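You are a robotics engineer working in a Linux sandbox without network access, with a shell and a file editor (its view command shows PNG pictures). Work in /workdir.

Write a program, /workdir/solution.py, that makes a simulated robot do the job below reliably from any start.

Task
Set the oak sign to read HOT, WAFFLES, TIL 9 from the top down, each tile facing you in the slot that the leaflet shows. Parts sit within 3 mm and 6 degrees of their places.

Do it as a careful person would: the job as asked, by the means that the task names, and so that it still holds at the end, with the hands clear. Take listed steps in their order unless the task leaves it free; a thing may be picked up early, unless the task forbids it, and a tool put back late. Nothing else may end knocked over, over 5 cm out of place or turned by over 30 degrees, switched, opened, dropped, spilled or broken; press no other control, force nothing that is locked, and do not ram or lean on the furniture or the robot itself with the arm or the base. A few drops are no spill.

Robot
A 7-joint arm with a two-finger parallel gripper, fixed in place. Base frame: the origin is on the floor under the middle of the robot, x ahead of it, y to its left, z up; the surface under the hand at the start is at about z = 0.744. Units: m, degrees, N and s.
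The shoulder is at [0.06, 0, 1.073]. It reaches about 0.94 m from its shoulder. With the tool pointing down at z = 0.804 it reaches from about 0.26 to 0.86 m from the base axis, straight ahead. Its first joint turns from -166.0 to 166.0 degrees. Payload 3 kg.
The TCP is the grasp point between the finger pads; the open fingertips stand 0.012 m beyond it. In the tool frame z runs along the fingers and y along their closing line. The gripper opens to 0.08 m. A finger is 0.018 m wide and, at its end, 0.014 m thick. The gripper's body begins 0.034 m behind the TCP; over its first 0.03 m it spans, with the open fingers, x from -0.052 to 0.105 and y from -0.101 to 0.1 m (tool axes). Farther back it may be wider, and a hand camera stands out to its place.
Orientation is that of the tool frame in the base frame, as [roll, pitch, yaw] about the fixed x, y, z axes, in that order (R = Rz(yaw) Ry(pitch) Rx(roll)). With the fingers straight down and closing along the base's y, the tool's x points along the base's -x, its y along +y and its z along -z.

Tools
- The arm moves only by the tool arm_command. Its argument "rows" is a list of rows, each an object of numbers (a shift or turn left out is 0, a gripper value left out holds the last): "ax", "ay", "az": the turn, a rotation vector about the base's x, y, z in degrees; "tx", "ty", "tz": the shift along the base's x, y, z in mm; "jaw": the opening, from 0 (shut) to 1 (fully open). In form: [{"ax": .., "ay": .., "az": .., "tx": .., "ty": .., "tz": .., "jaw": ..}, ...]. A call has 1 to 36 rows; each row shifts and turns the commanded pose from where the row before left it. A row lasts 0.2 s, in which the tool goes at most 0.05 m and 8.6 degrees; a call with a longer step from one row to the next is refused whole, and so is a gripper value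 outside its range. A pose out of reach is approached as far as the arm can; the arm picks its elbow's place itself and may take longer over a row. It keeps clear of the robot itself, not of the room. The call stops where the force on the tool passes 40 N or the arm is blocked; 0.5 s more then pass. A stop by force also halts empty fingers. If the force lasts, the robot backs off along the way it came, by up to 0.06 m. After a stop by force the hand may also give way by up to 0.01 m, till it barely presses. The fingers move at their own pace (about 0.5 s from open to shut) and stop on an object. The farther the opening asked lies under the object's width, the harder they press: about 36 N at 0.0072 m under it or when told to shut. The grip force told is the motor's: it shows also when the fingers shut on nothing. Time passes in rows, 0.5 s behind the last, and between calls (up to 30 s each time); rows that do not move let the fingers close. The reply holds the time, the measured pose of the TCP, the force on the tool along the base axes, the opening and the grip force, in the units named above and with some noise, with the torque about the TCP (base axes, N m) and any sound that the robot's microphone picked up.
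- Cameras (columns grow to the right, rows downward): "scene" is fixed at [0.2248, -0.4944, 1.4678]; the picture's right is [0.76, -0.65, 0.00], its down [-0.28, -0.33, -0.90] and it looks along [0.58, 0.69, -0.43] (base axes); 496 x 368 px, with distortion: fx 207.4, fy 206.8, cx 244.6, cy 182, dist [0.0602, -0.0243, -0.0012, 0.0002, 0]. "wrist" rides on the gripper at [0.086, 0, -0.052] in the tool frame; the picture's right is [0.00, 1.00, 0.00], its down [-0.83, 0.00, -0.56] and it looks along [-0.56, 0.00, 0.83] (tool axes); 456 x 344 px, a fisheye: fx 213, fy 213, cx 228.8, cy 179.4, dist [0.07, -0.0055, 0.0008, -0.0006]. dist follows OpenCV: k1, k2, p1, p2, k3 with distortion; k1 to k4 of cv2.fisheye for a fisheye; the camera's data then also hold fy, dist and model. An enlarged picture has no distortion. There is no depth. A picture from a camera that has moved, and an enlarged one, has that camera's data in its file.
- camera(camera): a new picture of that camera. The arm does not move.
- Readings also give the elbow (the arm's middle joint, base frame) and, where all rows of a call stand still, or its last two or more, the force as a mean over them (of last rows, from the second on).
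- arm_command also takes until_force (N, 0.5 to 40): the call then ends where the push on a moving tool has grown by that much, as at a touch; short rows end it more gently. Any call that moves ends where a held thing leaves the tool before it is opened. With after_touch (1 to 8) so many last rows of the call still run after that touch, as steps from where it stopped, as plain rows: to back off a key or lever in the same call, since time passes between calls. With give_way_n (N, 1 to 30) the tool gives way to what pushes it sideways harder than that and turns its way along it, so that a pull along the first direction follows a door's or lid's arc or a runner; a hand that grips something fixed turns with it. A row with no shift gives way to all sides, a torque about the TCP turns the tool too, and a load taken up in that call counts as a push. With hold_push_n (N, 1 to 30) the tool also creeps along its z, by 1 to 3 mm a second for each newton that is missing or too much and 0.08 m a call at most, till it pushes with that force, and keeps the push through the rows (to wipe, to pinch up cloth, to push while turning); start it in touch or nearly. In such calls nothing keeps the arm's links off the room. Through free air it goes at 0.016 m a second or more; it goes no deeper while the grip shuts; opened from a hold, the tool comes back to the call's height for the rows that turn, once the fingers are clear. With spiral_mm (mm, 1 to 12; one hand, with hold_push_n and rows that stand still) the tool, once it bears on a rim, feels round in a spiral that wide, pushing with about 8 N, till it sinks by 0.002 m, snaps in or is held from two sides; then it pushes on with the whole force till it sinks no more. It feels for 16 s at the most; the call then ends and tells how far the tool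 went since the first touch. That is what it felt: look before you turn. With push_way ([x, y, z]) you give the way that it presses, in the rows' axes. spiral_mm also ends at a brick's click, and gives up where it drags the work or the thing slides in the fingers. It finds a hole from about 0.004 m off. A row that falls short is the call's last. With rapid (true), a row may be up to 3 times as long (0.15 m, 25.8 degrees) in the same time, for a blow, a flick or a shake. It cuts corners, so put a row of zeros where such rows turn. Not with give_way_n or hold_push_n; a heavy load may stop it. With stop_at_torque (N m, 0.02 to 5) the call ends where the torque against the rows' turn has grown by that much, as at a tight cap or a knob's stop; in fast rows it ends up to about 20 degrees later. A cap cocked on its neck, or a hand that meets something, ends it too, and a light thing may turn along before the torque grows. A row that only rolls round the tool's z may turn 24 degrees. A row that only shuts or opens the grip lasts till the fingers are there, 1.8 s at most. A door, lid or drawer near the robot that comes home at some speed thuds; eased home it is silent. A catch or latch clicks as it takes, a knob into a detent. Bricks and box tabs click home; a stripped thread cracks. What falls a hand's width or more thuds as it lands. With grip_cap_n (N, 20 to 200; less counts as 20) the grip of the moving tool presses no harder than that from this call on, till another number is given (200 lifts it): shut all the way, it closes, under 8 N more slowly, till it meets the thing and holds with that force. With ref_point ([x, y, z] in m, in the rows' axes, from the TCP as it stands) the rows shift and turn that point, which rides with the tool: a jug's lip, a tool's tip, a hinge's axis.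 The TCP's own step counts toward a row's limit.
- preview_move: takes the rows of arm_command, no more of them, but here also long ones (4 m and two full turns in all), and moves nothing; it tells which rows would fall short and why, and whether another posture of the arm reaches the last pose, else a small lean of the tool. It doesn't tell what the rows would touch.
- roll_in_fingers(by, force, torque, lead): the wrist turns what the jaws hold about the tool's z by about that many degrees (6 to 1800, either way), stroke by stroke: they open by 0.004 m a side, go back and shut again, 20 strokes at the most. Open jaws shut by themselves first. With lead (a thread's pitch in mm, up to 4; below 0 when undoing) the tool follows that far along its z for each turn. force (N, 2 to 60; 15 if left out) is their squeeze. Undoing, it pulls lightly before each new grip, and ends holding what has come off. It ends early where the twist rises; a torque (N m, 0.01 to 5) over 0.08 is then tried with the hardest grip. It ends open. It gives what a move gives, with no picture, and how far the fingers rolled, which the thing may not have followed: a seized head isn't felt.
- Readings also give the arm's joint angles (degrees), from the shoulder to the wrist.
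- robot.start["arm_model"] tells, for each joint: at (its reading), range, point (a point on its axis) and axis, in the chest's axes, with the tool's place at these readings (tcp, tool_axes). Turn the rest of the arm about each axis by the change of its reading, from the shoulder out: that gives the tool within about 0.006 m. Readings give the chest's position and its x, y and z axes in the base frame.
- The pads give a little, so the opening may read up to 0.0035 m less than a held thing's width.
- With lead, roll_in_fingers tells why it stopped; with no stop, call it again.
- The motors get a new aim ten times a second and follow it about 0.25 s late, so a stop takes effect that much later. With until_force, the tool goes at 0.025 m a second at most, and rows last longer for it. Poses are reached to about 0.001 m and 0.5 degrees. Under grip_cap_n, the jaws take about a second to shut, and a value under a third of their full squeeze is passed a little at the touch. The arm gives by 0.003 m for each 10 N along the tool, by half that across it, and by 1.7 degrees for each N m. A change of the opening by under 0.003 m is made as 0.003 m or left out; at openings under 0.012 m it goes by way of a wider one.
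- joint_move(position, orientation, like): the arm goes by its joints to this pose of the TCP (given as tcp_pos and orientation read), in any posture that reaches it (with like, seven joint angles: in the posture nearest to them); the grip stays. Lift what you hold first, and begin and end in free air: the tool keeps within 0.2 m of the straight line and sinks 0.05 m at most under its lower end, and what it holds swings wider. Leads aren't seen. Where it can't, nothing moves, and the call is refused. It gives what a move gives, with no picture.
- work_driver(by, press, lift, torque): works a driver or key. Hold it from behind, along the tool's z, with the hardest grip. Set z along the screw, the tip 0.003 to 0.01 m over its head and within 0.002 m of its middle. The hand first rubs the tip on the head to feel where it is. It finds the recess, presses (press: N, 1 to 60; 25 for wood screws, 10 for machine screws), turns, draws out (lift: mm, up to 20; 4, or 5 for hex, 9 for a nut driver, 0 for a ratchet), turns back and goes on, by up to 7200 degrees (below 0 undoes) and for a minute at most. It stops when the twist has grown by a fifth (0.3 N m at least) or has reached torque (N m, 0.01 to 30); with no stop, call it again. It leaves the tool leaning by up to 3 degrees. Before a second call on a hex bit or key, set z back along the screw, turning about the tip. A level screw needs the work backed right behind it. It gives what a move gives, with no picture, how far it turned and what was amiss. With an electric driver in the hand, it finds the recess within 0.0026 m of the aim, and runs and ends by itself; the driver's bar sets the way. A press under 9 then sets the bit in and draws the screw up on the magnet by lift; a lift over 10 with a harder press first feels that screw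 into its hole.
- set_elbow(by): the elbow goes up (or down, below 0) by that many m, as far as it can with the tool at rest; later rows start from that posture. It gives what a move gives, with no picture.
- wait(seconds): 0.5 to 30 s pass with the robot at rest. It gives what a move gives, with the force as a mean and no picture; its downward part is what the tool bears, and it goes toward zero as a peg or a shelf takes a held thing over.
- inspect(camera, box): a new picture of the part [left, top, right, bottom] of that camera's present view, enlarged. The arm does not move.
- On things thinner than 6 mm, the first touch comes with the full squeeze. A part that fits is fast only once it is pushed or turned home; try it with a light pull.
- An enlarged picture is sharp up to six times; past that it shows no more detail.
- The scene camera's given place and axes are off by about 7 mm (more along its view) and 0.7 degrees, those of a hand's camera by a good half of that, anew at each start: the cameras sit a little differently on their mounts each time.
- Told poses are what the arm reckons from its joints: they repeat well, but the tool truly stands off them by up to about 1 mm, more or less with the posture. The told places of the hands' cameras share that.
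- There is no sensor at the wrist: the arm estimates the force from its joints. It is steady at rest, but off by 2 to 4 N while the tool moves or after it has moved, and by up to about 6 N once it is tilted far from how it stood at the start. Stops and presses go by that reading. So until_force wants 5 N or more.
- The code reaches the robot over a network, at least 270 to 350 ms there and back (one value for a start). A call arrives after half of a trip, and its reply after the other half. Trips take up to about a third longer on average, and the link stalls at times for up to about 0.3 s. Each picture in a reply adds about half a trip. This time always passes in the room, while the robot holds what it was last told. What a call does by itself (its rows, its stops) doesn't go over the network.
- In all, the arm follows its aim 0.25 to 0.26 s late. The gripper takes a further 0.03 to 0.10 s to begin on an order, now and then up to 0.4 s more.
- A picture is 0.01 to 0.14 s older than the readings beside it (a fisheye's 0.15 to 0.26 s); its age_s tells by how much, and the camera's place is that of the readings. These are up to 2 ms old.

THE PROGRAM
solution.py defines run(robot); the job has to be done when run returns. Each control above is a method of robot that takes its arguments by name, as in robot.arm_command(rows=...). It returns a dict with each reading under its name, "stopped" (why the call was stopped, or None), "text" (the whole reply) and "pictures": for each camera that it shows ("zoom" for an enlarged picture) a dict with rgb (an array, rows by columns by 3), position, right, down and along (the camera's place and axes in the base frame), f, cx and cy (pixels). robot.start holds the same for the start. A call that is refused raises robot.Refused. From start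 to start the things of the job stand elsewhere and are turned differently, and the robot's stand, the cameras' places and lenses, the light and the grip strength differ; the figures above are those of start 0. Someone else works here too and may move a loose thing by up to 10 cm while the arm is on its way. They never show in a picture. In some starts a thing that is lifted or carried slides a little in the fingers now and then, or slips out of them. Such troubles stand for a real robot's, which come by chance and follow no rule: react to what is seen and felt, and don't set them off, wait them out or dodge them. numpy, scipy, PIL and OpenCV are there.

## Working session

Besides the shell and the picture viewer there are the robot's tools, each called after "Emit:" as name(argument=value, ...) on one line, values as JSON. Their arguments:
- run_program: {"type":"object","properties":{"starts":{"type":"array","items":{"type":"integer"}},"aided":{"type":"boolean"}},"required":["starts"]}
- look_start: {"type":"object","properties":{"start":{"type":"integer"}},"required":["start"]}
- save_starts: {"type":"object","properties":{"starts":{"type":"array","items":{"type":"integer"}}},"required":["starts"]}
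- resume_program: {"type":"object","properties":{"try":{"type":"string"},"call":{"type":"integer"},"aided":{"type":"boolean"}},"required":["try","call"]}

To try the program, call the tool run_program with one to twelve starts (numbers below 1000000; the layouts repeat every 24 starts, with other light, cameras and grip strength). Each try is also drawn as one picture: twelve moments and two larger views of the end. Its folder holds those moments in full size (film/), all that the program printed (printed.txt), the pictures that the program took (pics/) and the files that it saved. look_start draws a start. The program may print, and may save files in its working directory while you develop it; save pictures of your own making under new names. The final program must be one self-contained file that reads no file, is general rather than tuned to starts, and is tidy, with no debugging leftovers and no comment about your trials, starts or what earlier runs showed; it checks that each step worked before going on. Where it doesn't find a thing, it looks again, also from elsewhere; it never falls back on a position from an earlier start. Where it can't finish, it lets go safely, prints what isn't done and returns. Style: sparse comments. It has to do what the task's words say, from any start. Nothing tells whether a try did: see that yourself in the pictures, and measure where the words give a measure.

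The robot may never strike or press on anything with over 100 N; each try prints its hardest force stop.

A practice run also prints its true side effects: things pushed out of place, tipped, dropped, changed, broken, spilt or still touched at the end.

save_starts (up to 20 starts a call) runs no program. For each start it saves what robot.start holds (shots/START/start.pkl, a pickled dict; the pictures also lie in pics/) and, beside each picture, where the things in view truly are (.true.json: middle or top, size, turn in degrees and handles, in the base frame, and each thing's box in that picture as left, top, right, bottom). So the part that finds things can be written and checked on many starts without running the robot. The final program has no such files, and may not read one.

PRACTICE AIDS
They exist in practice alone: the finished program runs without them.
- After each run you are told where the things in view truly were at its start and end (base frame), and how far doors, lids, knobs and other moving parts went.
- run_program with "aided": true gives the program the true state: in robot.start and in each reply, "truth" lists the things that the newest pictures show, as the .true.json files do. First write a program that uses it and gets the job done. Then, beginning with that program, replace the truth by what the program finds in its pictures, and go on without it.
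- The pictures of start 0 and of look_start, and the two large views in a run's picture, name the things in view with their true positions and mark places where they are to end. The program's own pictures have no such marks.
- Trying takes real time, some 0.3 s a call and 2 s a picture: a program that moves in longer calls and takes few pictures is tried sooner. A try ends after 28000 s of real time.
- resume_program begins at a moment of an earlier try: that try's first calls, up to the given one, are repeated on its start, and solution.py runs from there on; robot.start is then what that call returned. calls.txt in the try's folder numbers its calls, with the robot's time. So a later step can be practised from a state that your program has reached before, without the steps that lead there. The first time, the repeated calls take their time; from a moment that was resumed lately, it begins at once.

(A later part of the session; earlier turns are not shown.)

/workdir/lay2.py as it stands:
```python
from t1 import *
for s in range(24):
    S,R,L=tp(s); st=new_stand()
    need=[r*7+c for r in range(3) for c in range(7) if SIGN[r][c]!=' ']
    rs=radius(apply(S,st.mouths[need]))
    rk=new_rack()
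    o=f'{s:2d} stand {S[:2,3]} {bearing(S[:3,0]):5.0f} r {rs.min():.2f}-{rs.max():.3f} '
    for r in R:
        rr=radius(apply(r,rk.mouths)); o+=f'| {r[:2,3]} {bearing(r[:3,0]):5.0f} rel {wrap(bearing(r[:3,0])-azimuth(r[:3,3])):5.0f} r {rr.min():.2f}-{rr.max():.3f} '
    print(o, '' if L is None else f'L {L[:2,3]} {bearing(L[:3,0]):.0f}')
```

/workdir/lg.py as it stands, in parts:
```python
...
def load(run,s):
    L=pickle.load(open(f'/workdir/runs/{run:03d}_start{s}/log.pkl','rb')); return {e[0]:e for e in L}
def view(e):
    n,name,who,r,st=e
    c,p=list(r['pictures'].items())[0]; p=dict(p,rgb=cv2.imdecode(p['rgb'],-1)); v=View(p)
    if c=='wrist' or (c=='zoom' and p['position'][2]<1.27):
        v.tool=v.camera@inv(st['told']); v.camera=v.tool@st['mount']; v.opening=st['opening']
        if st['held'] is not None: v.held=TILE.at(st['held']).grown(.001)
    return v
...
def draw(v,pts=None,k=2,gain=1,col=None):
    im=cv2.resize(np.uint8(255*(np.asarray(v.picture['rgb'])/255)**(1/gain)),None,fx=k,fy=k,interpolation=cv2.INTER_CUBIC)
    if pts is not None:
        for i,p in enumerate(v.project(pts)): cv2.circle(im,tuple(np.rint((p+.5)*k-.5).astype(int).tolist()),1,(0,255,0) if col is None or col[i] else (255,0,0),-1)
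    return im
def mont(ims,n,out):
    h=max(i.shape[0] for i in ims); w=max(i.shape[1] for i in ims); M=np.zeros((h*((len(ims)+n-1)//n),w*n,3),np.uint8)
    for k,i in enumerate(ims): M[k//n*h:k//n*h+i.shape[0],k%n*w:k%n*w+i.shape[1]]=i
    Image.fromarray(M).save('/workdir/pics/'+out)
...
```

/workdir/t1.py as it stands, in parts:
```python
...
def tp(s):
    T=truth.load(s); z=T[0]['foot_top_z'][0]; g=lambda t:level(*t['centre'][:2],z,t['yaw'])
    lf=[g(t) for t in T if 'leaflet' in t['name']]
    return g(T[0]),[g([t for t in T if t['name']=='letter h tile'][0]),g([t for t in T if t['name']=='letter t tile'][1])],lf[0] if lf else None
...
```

```bash
cd /workdir && for s in 13 25 33 37 49 57 61 73 81 85; do echo "== $s"; grep -E 'STOP|DROPPED|TROUBLE|MOVED|fit_mount|CRASH|REFUSED' runs/011_start$s/out.txt | cut -c1-210; python - <<E
import re
for l in open('runs/011_start$s/out.txt'):
    m=re.search(r'inhand.*\[(.*)\] tilt (\S+) (\S+)',l)
    if m:
        v=list(map(float,m[1].split()))
        if max(map(abs,v))>1.8 or abs(float(m[2])-float(m[3]))>1.5: print(l.strip())
E
done; cat runs/011_start13/out.txt | grep -E 'read_rack|pick ' | head -6
```

```text
== 13
[14] fit_mount [ 83.6  -0.6 -55.8] (522.3,324.4,746.1,-105.1) 0.98 0.4s
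[42]    mv pick<step<work 5 t=88.1 err [ 0.4 -0.1 -0. ] [-0.  -0.1 -0.1] F [0.4, 0.2, -0.9] w 0.0 J [  21   43   -6   92    5   46 -109] STOP stopped in row 5: the held thing left the tool; the commanded pose i
[43]   inhand letter o tile [ -0.4   0.3 -29.3] tilt 0 0.1 w 0.0
[46]   inhand letter h tile [-43.    0.1 -50.8] tilt 0 0.3 w 0.0
[88]   inhand letter a tile [-1.6 -0.5  2.1] tilt 0 0.0 w 0.007
[218]   inhand number nine tile [-0.6  0.2 -3.7] tilt 6 6.1 w 0.0062
== 25
[14] fit_mount [ 86.2   2.7 -51.1] (315.7,494.1,741.2,-92.3) 0.98 0.5s
[198] find_again MOVED rack (87.2,705.9,740.6,144.5) 0.3s
== 33
[14] fit_mount [ 81.9  -1.9 -45.3] (819.7,109.1,747.2,-9.8) 0.97 0.5s
[81]    mv travel<go<approach 18 t=162.7 err [ 19.8 289.8  70.1] [-0.  -0.  77.1] F [0.2, -1.9, -1.0] w 0.0 J [ 33  47  -2  62   1  70 -36] STOP stopped in row 5: the held thing left the tool; the commanded pos
[81] TROUBLE in place the arm was stopped on its way (stopped in row 5: the held thing left the tool; the commanded pose is now the measured one)
[81] DROPPED at (707.7,408.9,969.9,-112.6)
[136] TROUBLE in pick there is no clear way for the arm
[55]   inhand letter o tile [ 1.2 -0.9  2.3] tilt 0 0.3 w 0.0069
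[66]   inhand letter t tile [-0.3 -1.   1.9] tilt 0 0.1 w 0.0069
[69]   inhand letter t tile [ 0.8 -0.8  3.4] tilt 0 0.1 w 0.0069
== 37
[14] fit_mount [ 82.1   3.8 -48.6] (522.3,325.0,745.2,-105.0) 0.98 0.4s
[31]   inhand letter h tile [-1.9  0.2  1.3] tilt 0 0.1 w 0.007
[36]   inhand letter h tile [-2.  -0.4  1.1] tilt 0 0.3 w 0.007
[161]   inhand letter s tile [ 0.1 -0.1  2.5] tilt 0 0.1 w 0.007
[164]   inhand letter s tile [0.2 0.3 2.3] tilt 0 0.0 w 0.007
== 49
[14] fit_mount [ 84.7   1.8 -54.6] (494.3,-315.6,748.8,178.0) 0.99 0.5s
[198] find_again MOVED rack (705.5,-86.5,748.2,54.6) 0.3s
[29]   inhand letter h tile [ 0.9 -0.1  2.7] tilt 0 0.1 w 0.007
[43]   inhand letter o tile [ 0.4 -0.2  1.9] tilt 0 0.1 w 0.007
[46]   inhand letter o tile [0.3 0.5 1.9] tilt 0 0.1 w 0.007
[57]   inhand letter t tile [-0.3 -0.2  2.1] tilt 0 0.1 w 0.007
[101]   inhand letter f tile [-1.1  0.2  0.2] tilt 2 0.1 w 0.0062
[106]   inhand letter f tile [-1.1  0.3 -2.9] tilt 6 6.1 w 0.0064
[117]   inhand letter f tile [0.9 0.5 0.8] tilt 2 0.1 w 0.0062
[120]   inhand letter f tile [0.1 0.7 0.7] tilt 8 6.0 w 0.0064
== 57
[18] fit_mount [ 81.4   0.  -52.8] (653.6,-658.0,770.8,94.5) 0.35 0.5s
== 61
[16] fit_mount [ 86.7  -0.5 -54.8] (521.5,324.9,744.6,-105.0) 0.98 0.4s
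== 73
[16] fit_mount [ 86.3   0.9 -43.9] (316.4,494.3,743.3,-92.1) 0.97 0.5s
[146]    mv travel<go<approach 19 t=243.9 err [-173.3  373.9   34.7] [ 0.3  0.1 60.8] F [0.9, -0.3, 1.6] w 0.0 J [ 71  52  20  63  -9  63 -62] STOP stopped in row 3: the held thing left the tool; the commanded 
[146] TROUBLE in place the arm was stopped on its way (stopped in row 3: the held thing left the tool; the commanded pose is now the measured one)
[146] DROPPED at (127.7,778.6,930.0,-31.2)
[197] find_again MOVED rack (88.6,707.3,742.8,144.9) 0.3s
[89]   inhand letter a tile [-0.1 -0.3 -3.8] tilt 1 0.2 w 0.0063
[92]   inhand letter a tile [-0.3  0.2 -4.3] tilt 6 5.9 w 0.0063
[131]   inhand letter l tile [ 0.1  0.  -4.5] tilt 0 0.0 w 0.0063
[134]   inhand letter l tile [ 0.6 -0.6 -5.2] tilt 6 5.8 w 0.0063
== 81
[14] fit_mount [ 88.3  -3.1 -56.7] (411.5,390.3,735.2,169.9) 0.98 0.4s
== 85
[14] fit_mount [ 86.2   1.3 -52.3] (521.6,324.7,747.3,-105.1) 0.98 0.5s
[43]   inhand letter o tile [-0.7  0.3  1.9] tilt 0 0.1 w 0.007
[46]   inhand letter o tile [-0.5 -0.3  2.5] tilt 0 0.1 w 0.007
[118]   inhand letter f tile [-0.3 -0.4 -2. ] tilt 6 5.9 w 0.0061
[174]   inhand letter t tile [-0.2 -0.7 -2.5] tilt 6 6.0 w 0.0061
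[15]    mv travel<go<read_rack 13 t=41.1 err [-0.2 -0.5  0. ] [ 0.1 -0.1 -0.1] F [-0.8, -0.5, -1.3] w 0.0218 J [ 66   7  -2 152   7  -4  40] 
[16] read_rack 0M-0.95 1L-0.97 2L-0.97 3I-0.97 4H-0.90 5F-0.96 6F-0.96 7E-0.97 8A-0.89 0.3s
[17]    mv travel<go<read_rack 3 t=43.5 err [0.1 0.3 0.1] [-0.  -0.1  0. ] F [0.5, -2.0, -0.8] w 0.0218 J [ 72 -11 -11 150  -6  16  50] 
[19]    mv travel<go<read_rack 18 t=49.7 err [ 0.5 -0.2 -0.3] [ 0.  -0.1 -0.1] F [-0.4, -0.5, -0.7] w 0.0218 J [  44    8  -26  149   47   -1 -127] 
[20] read_rack 19-0.98 26-0.96 3W-0.95 4T-0.98 5T-0.98 6S-0.97 7P-0.97 8O-0.96 0.3s
[29] pick H rack 4 side 1 tilt 0 tip [  0. -20.] 0.2s
```

Emit:
save_starts(starts=[24,25,26,27,28,29,30,31,32,33,34,35,36,37,38,39,40,41,42,43])

```text
shots/24: start.pkl, pics/000_scene.true.json, pics/000_wrist.true.json
shots/25: start.pkl, pics/000_scene.true.json, pics/000_wrist.true.json
shots/26: start.pkl, pics/000_scene.true.json, pics/000_wrist.true.json
shots/27: start.pkl, pics/000_scene.true.json, pics/000_wrist.true.json
shots/28: start.pkl, pics/000_scene.true.json, pics/000_wrist.true.json
shots/29: start.pkl, pics/000_scene.true.json, pics/000_wrist.true.json
shots/30: start.pkl, pics/000_scene.true.json, pics/000_wrist.true.json
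shots/31: start.pkl, pics/000_scene.true.json, pics/000_wrist.true.json
shots/32: start.pkl, pics/000_scene.true.json, pics/000_wrist.true.json
shots/33: start.pkl, pics/000_scene.true.json, pics/000_wrist.true.json
shots/34: start.pkl, pics/000_scene.true.json, pics/000_wrist.true.json
shots/35: start.pkl, pics/000_scene.true.json, pics/000_wrist.true.json
shots/36: start.pkl, pics/000_scene.true.json, pics/000_wrist.true.json
shots/37: start.pkl, pics/000_scene.true.json, pics/000_wrist.true.json
shots/38: start.pkl, pics/000_scene.true.json, pics/000_wrist.true.json
shots/39: start.pkl, pics/000_scene.true.json, pics/000_wrist.true.json
shots/40: start.pkl, pics/000_scene.true.json, pics/000_wrist.true.json
shots/41: start.pkl, pics/000_scene.true.json, pics/000_wrist.true.json
shots/42: start.pkl, pics/000_scene.true.json, pics/000_wrist.true.json
shots/43: start.pkl, pics/000_scene.true.json, pics/000_wrist.true.json
```

```bash
cd /workdir && sed -i 's/for s in range(24):/import sys\nfor s in range(int(sys.argv[1]),int(sys.argv[2])):/' lay2.py && python lay2.py 24 44 | cut -c1-150; python - <<'E'
from lg import *
A=load(11,33);B=load(11,73);C=load(11,57)
ims=[draw(view(e),None,1.1) for L,n in((A,81),(B,146)) for k,e in L.items() if n<k<n+5 and e[1]=='camera']
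ims+=[draw(view(e),None,1.1) for k,e in C.items() if e[1]=='camera'][:4]
ims+=[np.array(Image.open(sorted(glob.glob('runs/011_start57/pics/*scene.png'))[0]).convert('RGB'))]
mont(ims,3,'o1.png')
E
grep -v '  mv' runs/011_start57/out.txt; grep -v '  mv' runs/011_start25/out.txt | grep -B6 -A3 MOVED
```

```text
24 stand [0.75 0.02]   -27 r 0.57-0.801 | [ 0.82 -0.24]   105 rel   123 r 0.71-0.884 | [0.66 0.31]    84 rel    57 r 0.58-0.763  L [0.39 0.15] 96
25 stand [0.32 0.49]   -92 r 0.43-0.674 | [0.09 0.72]   -31 rel  -119 r 0.63-0.808 | [0.55 0.31]   -44 rel   -76 r 0.50-0.664  
26 stand [ 0.67 -0.23]   -98 r 0.58-0.700 | [ 0.65 -0.53]    75 rel   117 r 0.71-0.882 | [0.68 0.13]   104 rel    92 r 0.56-0.706  L [0.4 0.1] 85
27 stand [0.57 0.52]   105 r 0.67-0.826 | [0.71 0.19]   161 rel   144 r 0.59-0.765 | [0.3 0.7]   158 rel    87 r 0.67-0.818  
28 stand [0.34 0.67]  -127 r 0.60-0.852 | [0.14 0.78]   -57 rel  -141 r 0.70-0.875 | [0.55 0.51]   -79 rel  -125 r 0.61-0.793  
29 stand [0.41 0.34]    73 r 0.38-0.608 | [0.29 0.74]   -32 rel  -105 r 0.69-0.855 | [0.66 0.21]   -21 rel   -40 r 0.55-0.726  
30 stand [0.58 0.55]  -127 r 0.62-0.883 | [0.76 0.3 ]   123 rel   100 r 0.68-0.840 | [0.35 0.74]   157 rel    88 r 0.73-0.871  L [0.16 0.58] 136
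31 stand [0.53 0.52]    42 r 0.57-0.829 | [0.34 0.65]   -37 rel  -104 r 0.63-0.789 | [0.68 0.21]   -25 rel   -44 r 0.57-0.743  
32 stand [ 0.72 -0.22]   150 r 0.57-0.826 | [ 0.64 -0.51]    55 rel    96 r 0.70-0.850 | [0.7  0.08]    70 rel    63 r 0.56-0.738  
33 stand [0.82 0.11]   -10 r 0.64-0.892 | [ 0.8  -0.14]   117 rel   127 r 0.66-0.839 | [0.69 0.36]    68 rel    38 r 0.64-0.812  L [0.41 0.45] 99
34 stand [ 0.77 -0.15]   -16 r 0.59-0.855 | [ 0.62 -0.41]    85 rel   121 r 0.61-0.784 | [0.76 0.08]    73 rel    67 r 0.62-0.793  L [ 0.42 -0.03] 104
35 stand [0.58 0.46]   -21 r 0.60-0.759 | [0.8  0.23]   106 rel    89 r 0.71-0.850 | [0.36 0.69]   133 rel    66 r 0.67-0.843  L [0.24 0.38] 122
36 stand [ 0.8  -0.06]    93 r 0.69-0.814 | [ 0.69 -0.37]   116 rel   146 r 0.65-0.820 | [0.77 0.26]   119 rel    99 r 0.68-0.839  L [0.51 0.17] 107
37 stand [0.52 0.33]  -105 r 0.46-0.665 | [0.3  0.56]   -12 rel   -79 r 0.53-0.686 | [0.7  0.11]   -57 rel   -67 r 0.56-0.734  
38 stand [ 0.81 -0.04]    54 r 0.70-0.853 | [ 0.73 -0.37]    81 rel   110 r 0.68-0.849 | [0.72 0.31]   124 rel    99 r 0.65-0.805  L [0.41 0.2 ] 85
39 stand [ 0.77 -0.12]   176 r 0.58-0.845 | [ 0.54 -0.36]    48 rel    85 r 0.53-0.681 | [0.7  0.23]    68 rel    48 r 0.59-0.772  L [0.43 0.14] 94
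40 stand [0.59 0.59]    46 r 0.66-0.921 | [0.73 0.32]   104 rel    78 r 0.67-0.828 | [0.35 0.73]   130 rel    61 r 0.70-0.875  L [0.22 0.45] 144
41 stand [0.67 0.38]    52 r 0.60-0.847 | [0.79 0.17]   156 rel   143 r 0.66-0.837 | [0.52 0.63]   136 rel    82 r 0.70-0.855  L [0.2  0.41] 133
42 stand [0.71 0.46]    21 r 0.66-0.919 | [0.81 0.17]   167 rel   154 r 0.69-0.849 | [0.48 0.65]   114 rel    57 r 0.68-0.859  L [0.31 0.37] 147
43 stand [0.61 0.45]  -124 r 0.58-0.836 | [0.78 0.26]   116 rel    96 r 0.70-0.846 | [0.36 0.68]   151 rel    84 r 0.67-0.821  L [0.16 0.42] 130
[8] best_fit stand (648.6,-660.3,773.0,89.7) 0.70 n=203 2.5s
[8] fit_leaflet (802.0,58.5,773.0,-79.1) 0.71 1.3s
[10]    joint_move raise_elbow<travel<go 0 t=24.9 err [-0.4  0.7  0.1] [-0.   0.2 -0.1] F [-0.5, -1.1, 2.8] w 0.0801 J [  46   23    3   78   -1   79 -169] 
[14]    joint_move raise_elbow<travel<go 0 t=35.5 err [-0.4 -0.6 -0.2] [-0.  -0.1 -0.1] F [-1.4, 0.4, 2.2] w 0.0801 J [ -48   40   -1   73    1   67 -170] 
[18] fit_mount [ 81.4   0.  -52.8] (653.6,-658.0,770.8,94.5) 0.35 0.5s
[18] END real 41 cpu 7
[187] pick I rack 3 side 1 tilt 0 tip [  0. -11.] 0.1s
[189]   fit stand 0.82 n=182 d=0.5 (314.9,494.0,741.2,-92.4)
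[190]   inhand letter i tile [0.5 0.8 0.3] tilt 7 6.1 w 0.0065
[194] place I stand 16 -> None 0.1s
[196]   fit rack 0.08 n=16 d=7.6 (92.6,712.5,740.9,149.4)
[198] best_fit rack (87.2,705.9,740.6,144.5) 1.00 n=287 0.2s
[198] find_again MOVED rack (87.2,705.9,740.6,144.5) 0.3s
[198] pick None rack 2 side 1 tilt 0 tip [  0. -11.] 0.3s
[200]   fit rack 0.87 n=182 d=1.1 (86.6,705.0,740.8,144.4)
[205]   inhand letter l tile [1.3 0.3 0.8] tilt 1 0.2 w 0.0065
```

View /workdir/pics/o1.png

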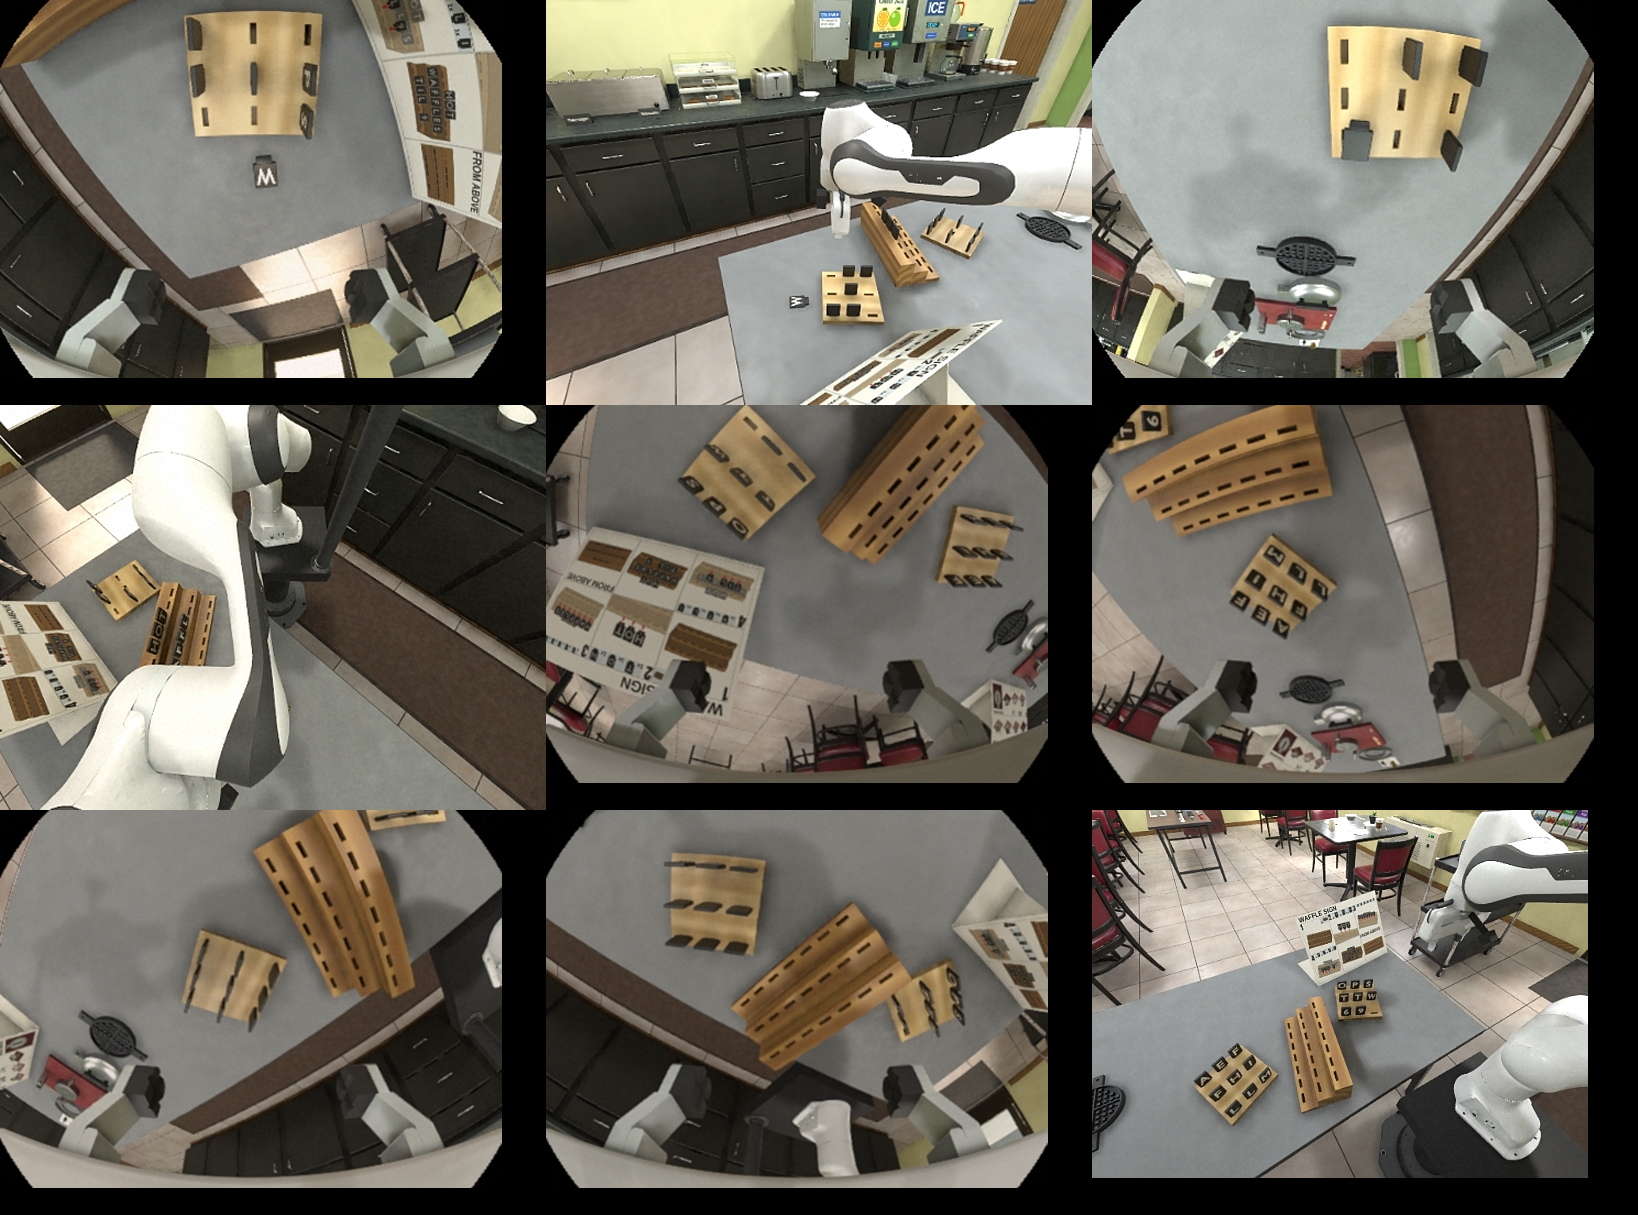

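Emit:
save_starts(starts=[44,45,46,47,48,50,51,52,53,54,55,56,57,58,59,60,62,63,64,65])

```text
shots/44: start.pkl, pics/000_scene.true.json, pics/000_wrist.true.json
shots/45: start.pkl, pics/000_scene.true.json, pics/000_wrist.true.json
shots/46: start.pkl, pics/000_scene.true.json, pics/000_wrist.true.json
shots/47: start.pkl, pics/000_scene.true.json, pics/000_wrist.true.json
shots/48: start.pkl, pics/000_scene.true.json, pics/000_wrist.true.json
shots/50: start.pkl, pics/000_scene.true.json, pics/000_wrist.true.json
shots/51: start.pkl, pics/000_scene.true.json, pics/000_wrist.true.json
shots/52: start.pkl, pics/000_scene.true.json, pics/000_wrist.true.json
shots/53: start.pkl, pics/000_scene.true.json, pics/000_wrist.true.json
shots/54: start.pkl, pics/000_scene.true.json, pics/000_wrist.true.json
shots/55: start.pkl, pics/000_scene.true.json, pics/000_wrist.true.json
shots/56: start.pkl, pics/000_scene.true.json, pics/000_wrist.true.json
shots/57: start.pkl, pics/000_scene.true.json, pics/000_wrist.true.json
shots/58: start.pkl, pics/000_scene.true.json, pics/000_wrist.true.json
shots/59: start.pkl, pics/000_scene.true.json, pics/000_wrist.true.json
shots/60: start.pkl, pics/000_scene.true.json, pics/000_wrist.true.json
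shots/62: start.pkl, pics/000_scene.true.json, pics/000_wrist.true.json
shots/63: start.pkl, pics/000_scene.true.json, pics/000_wrist.true.json
shots/64: start.pkl, pics/000_scene.true.json, pics/000_wrist.true.json
shots/65: start.pkl, pics/000_scene.true.json, pics/000_wrist.true.json
```

Emit:
save_starts(starts=[66,67,68,69,70,71,72,74,75,76,77,78,79,80,82,83,84,86,87,88])

```text
shots/66: start.pkl, pics/000_scene.true.json, pics/000_wrist.true.json
shots/67: start.pkl, pics/000_scene.true.json, pics/000_wrist.true.json
shots/68: start.pkl, pics/000_scene.true.json, pics/000_wrist.true.json
shots/69: start.pkl, pics/000_scene.true.json, pics/000_wrist.true.json
shots/70: start.pkl, pics/000_scene.true.json, pics/000_wrist.true.json
shots/71: start.pkl, pics/000_scene.true.json, pics/000_wrist.true.json
shots/72: start.pkl, pics/000_scene.true.json, pics/000_wrist.true.json
shots/74: start.pkl, pics/000_scene.true.json, pics/000_wrist.true.json
shots/75: start.pkl, pics/000_scene.true.json, pics/000_wrist.true.json
shots/76: start.pkl, pics/000_scene.true.json, pics/000_wrist.true.json
shots/77: start.pkl, pics/000_scene.true.json, pics/000_wrist.true.json
shots/78: start.pkl, pics/000_scene.true.json, pics/000_wrist.true.json
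shots/79: start.pkl, pics/000_scene.true.json, pics/000_wrist.true.json
shots/80: start.pkl, pics/000_scene.true.json, pics/000_wrist.true.json
shots/82: start.pkl, pics/000_scene.true.json, pics/000_wrist.true.json
shots/83: start.pkl, pics/000_scene.true.json, pics/000_wrist.true.json
shots/84: start.pkl, pics/000_scene.true.json, pics/000_wrist.true.json
shots/86: start.pkl, pics/000_scene.true.json, pics/000_wrist.true.json
shots/87: start.pkl, pics/000_scene.true.json, pics/000_wrist.true.json
shots/88: start.pkl, pics/000_scene.true.json, pics/000_wrist.true.json
```

Emit:
save_starts(starts=[89,90,91,92,93,94,95,97,100,101,103,105,117,124,125,127,129,141,151,175])

```text
shots/89: start.pkl, pics/000_scene.true.json, pics/000_wrist.true.json
shots/90: start.pkl, pics/000_scene.true.json, pics/000_wrist.true.json
shots/91: start.pkl, pics/000_scene.true.json, pics/000_wrist.true.json
shots/92: start.pkl, pics/000_scene.true.json, pics/000_wrist.true.json
shots/93: start.pkl, pics/000_scene.true.json, pics/000_wrist.true.json
shots/94: start.pkl, pics/000_scene.true.json, pics/000_wrist.true.json
shots/95: start.pkl, pics/000_scene.true.json, pics/000_wrist.true.json
shots/97: start.pkl, pics/000_scene.true.json, pics/000_wrist.true.json
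shots/100: start.pkl, pics/000_scene.true.json, pics/000_wrist.true.json
shots/101: start.pkl, pics/000_scene.true.json, pics/000_wrist.true.json
shots/103: start.pkl, pics/000_scene.true.json, pics/000_wrist.true.json
shots/105: start.pkl, pics/000_scene.true.json, pics/000_wrist.true.json
shots/117: start.pkl, pics/000_scene.true.json, pics/000_wrist.true.json
shots/124: start.pkl, pics/000_scene.true.json, pics/000_wrist.true.json
shots/125: start.pkl, pics/000_scene.true.json, pics/000_wrist.true.json
shots/127: start.pkl, pics/000_scene.true.json, pics/000_wrist.true.json
shots/129: start.pkl, pics/000_scene.true.json, pics/000_wrist.true.json
shots/141: start.pkl, pics/000_scene.true.json, pics/000_wrist.true.json
shots/151: start.pkl, pics/000_scene.true.json, pics/000_wrist.true.json
shots/175: start.pkl, pics/000_scene.true.json, pics/000_wrist.true.json
```

```bash
cd /workdir && cat > lay3.py <<'E'
from t1 import *
import os
G={}
for s in sorted(map(int,os.listdir('shots'))):
    try: S,R,L=tp(s)
    except Exception as e: print('?',s); continue
    for k in G:
        if k%24==s%24 and norm((tp(k)[0]-S)[:2,3])<.02: G[k].append((s,L is not None)); break
    else: G[s]=[(s,L is not None)]
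for k in sorted(G,key=lambda k:k%24): print(k%24,[f"{s}{'L'*l}" for s,l in G[k]],end=' | ')
E
python lay3.py
```

```text
0 ['0L', '24L', '48L', '72L'] | 1 ['1'] | 1 ['25', '97'] | 2 ['2L', '26L', '50L', '74L'] | 3 ['3L', '27', '51L', '75L'] | 4 ['4', '28', '52', '76', '100', '124'] | 5 ['5', '29', '53', '77', '125'] | 5 ['101'] | 6 ['6', '30L', '54L', '78L'] | 7 ['7', '79L'] | 7 ['31', '55', '103', '127', '151', '175'] | 8 ['8L', '32', '56L', '80L'] | 9 ['9'] | 9 ['33L', '105L'] | 9 ['57', '129'] | 10 ['10L', '34L', '58L', '82L'] | 11 ['11L', '35L', '59', '83L'] | 12 ['12L', '36L', '60L', '84L'] | 13 ['13', '37'] | 14 ['14', '38L', '62L', '86L'] | 15 ['15', '39L', '63L', '87L'] | 16 ['16L', '40L', '64', '88L'] | 17 ['17', '41L', '65', '89L'] | 18 ['18L', '42L', '66L', '90L'] | 19 ['19L', '43L', '67L', '91L'] | 20 ['20L', '44L', '68L', '92'] | 21 ['21', '45', '69', '93', '117', '141'] | 22 ['22', '46L', '70L', '94L'] | 23 ['23L', '47L', '71L', '95L'] | 
```

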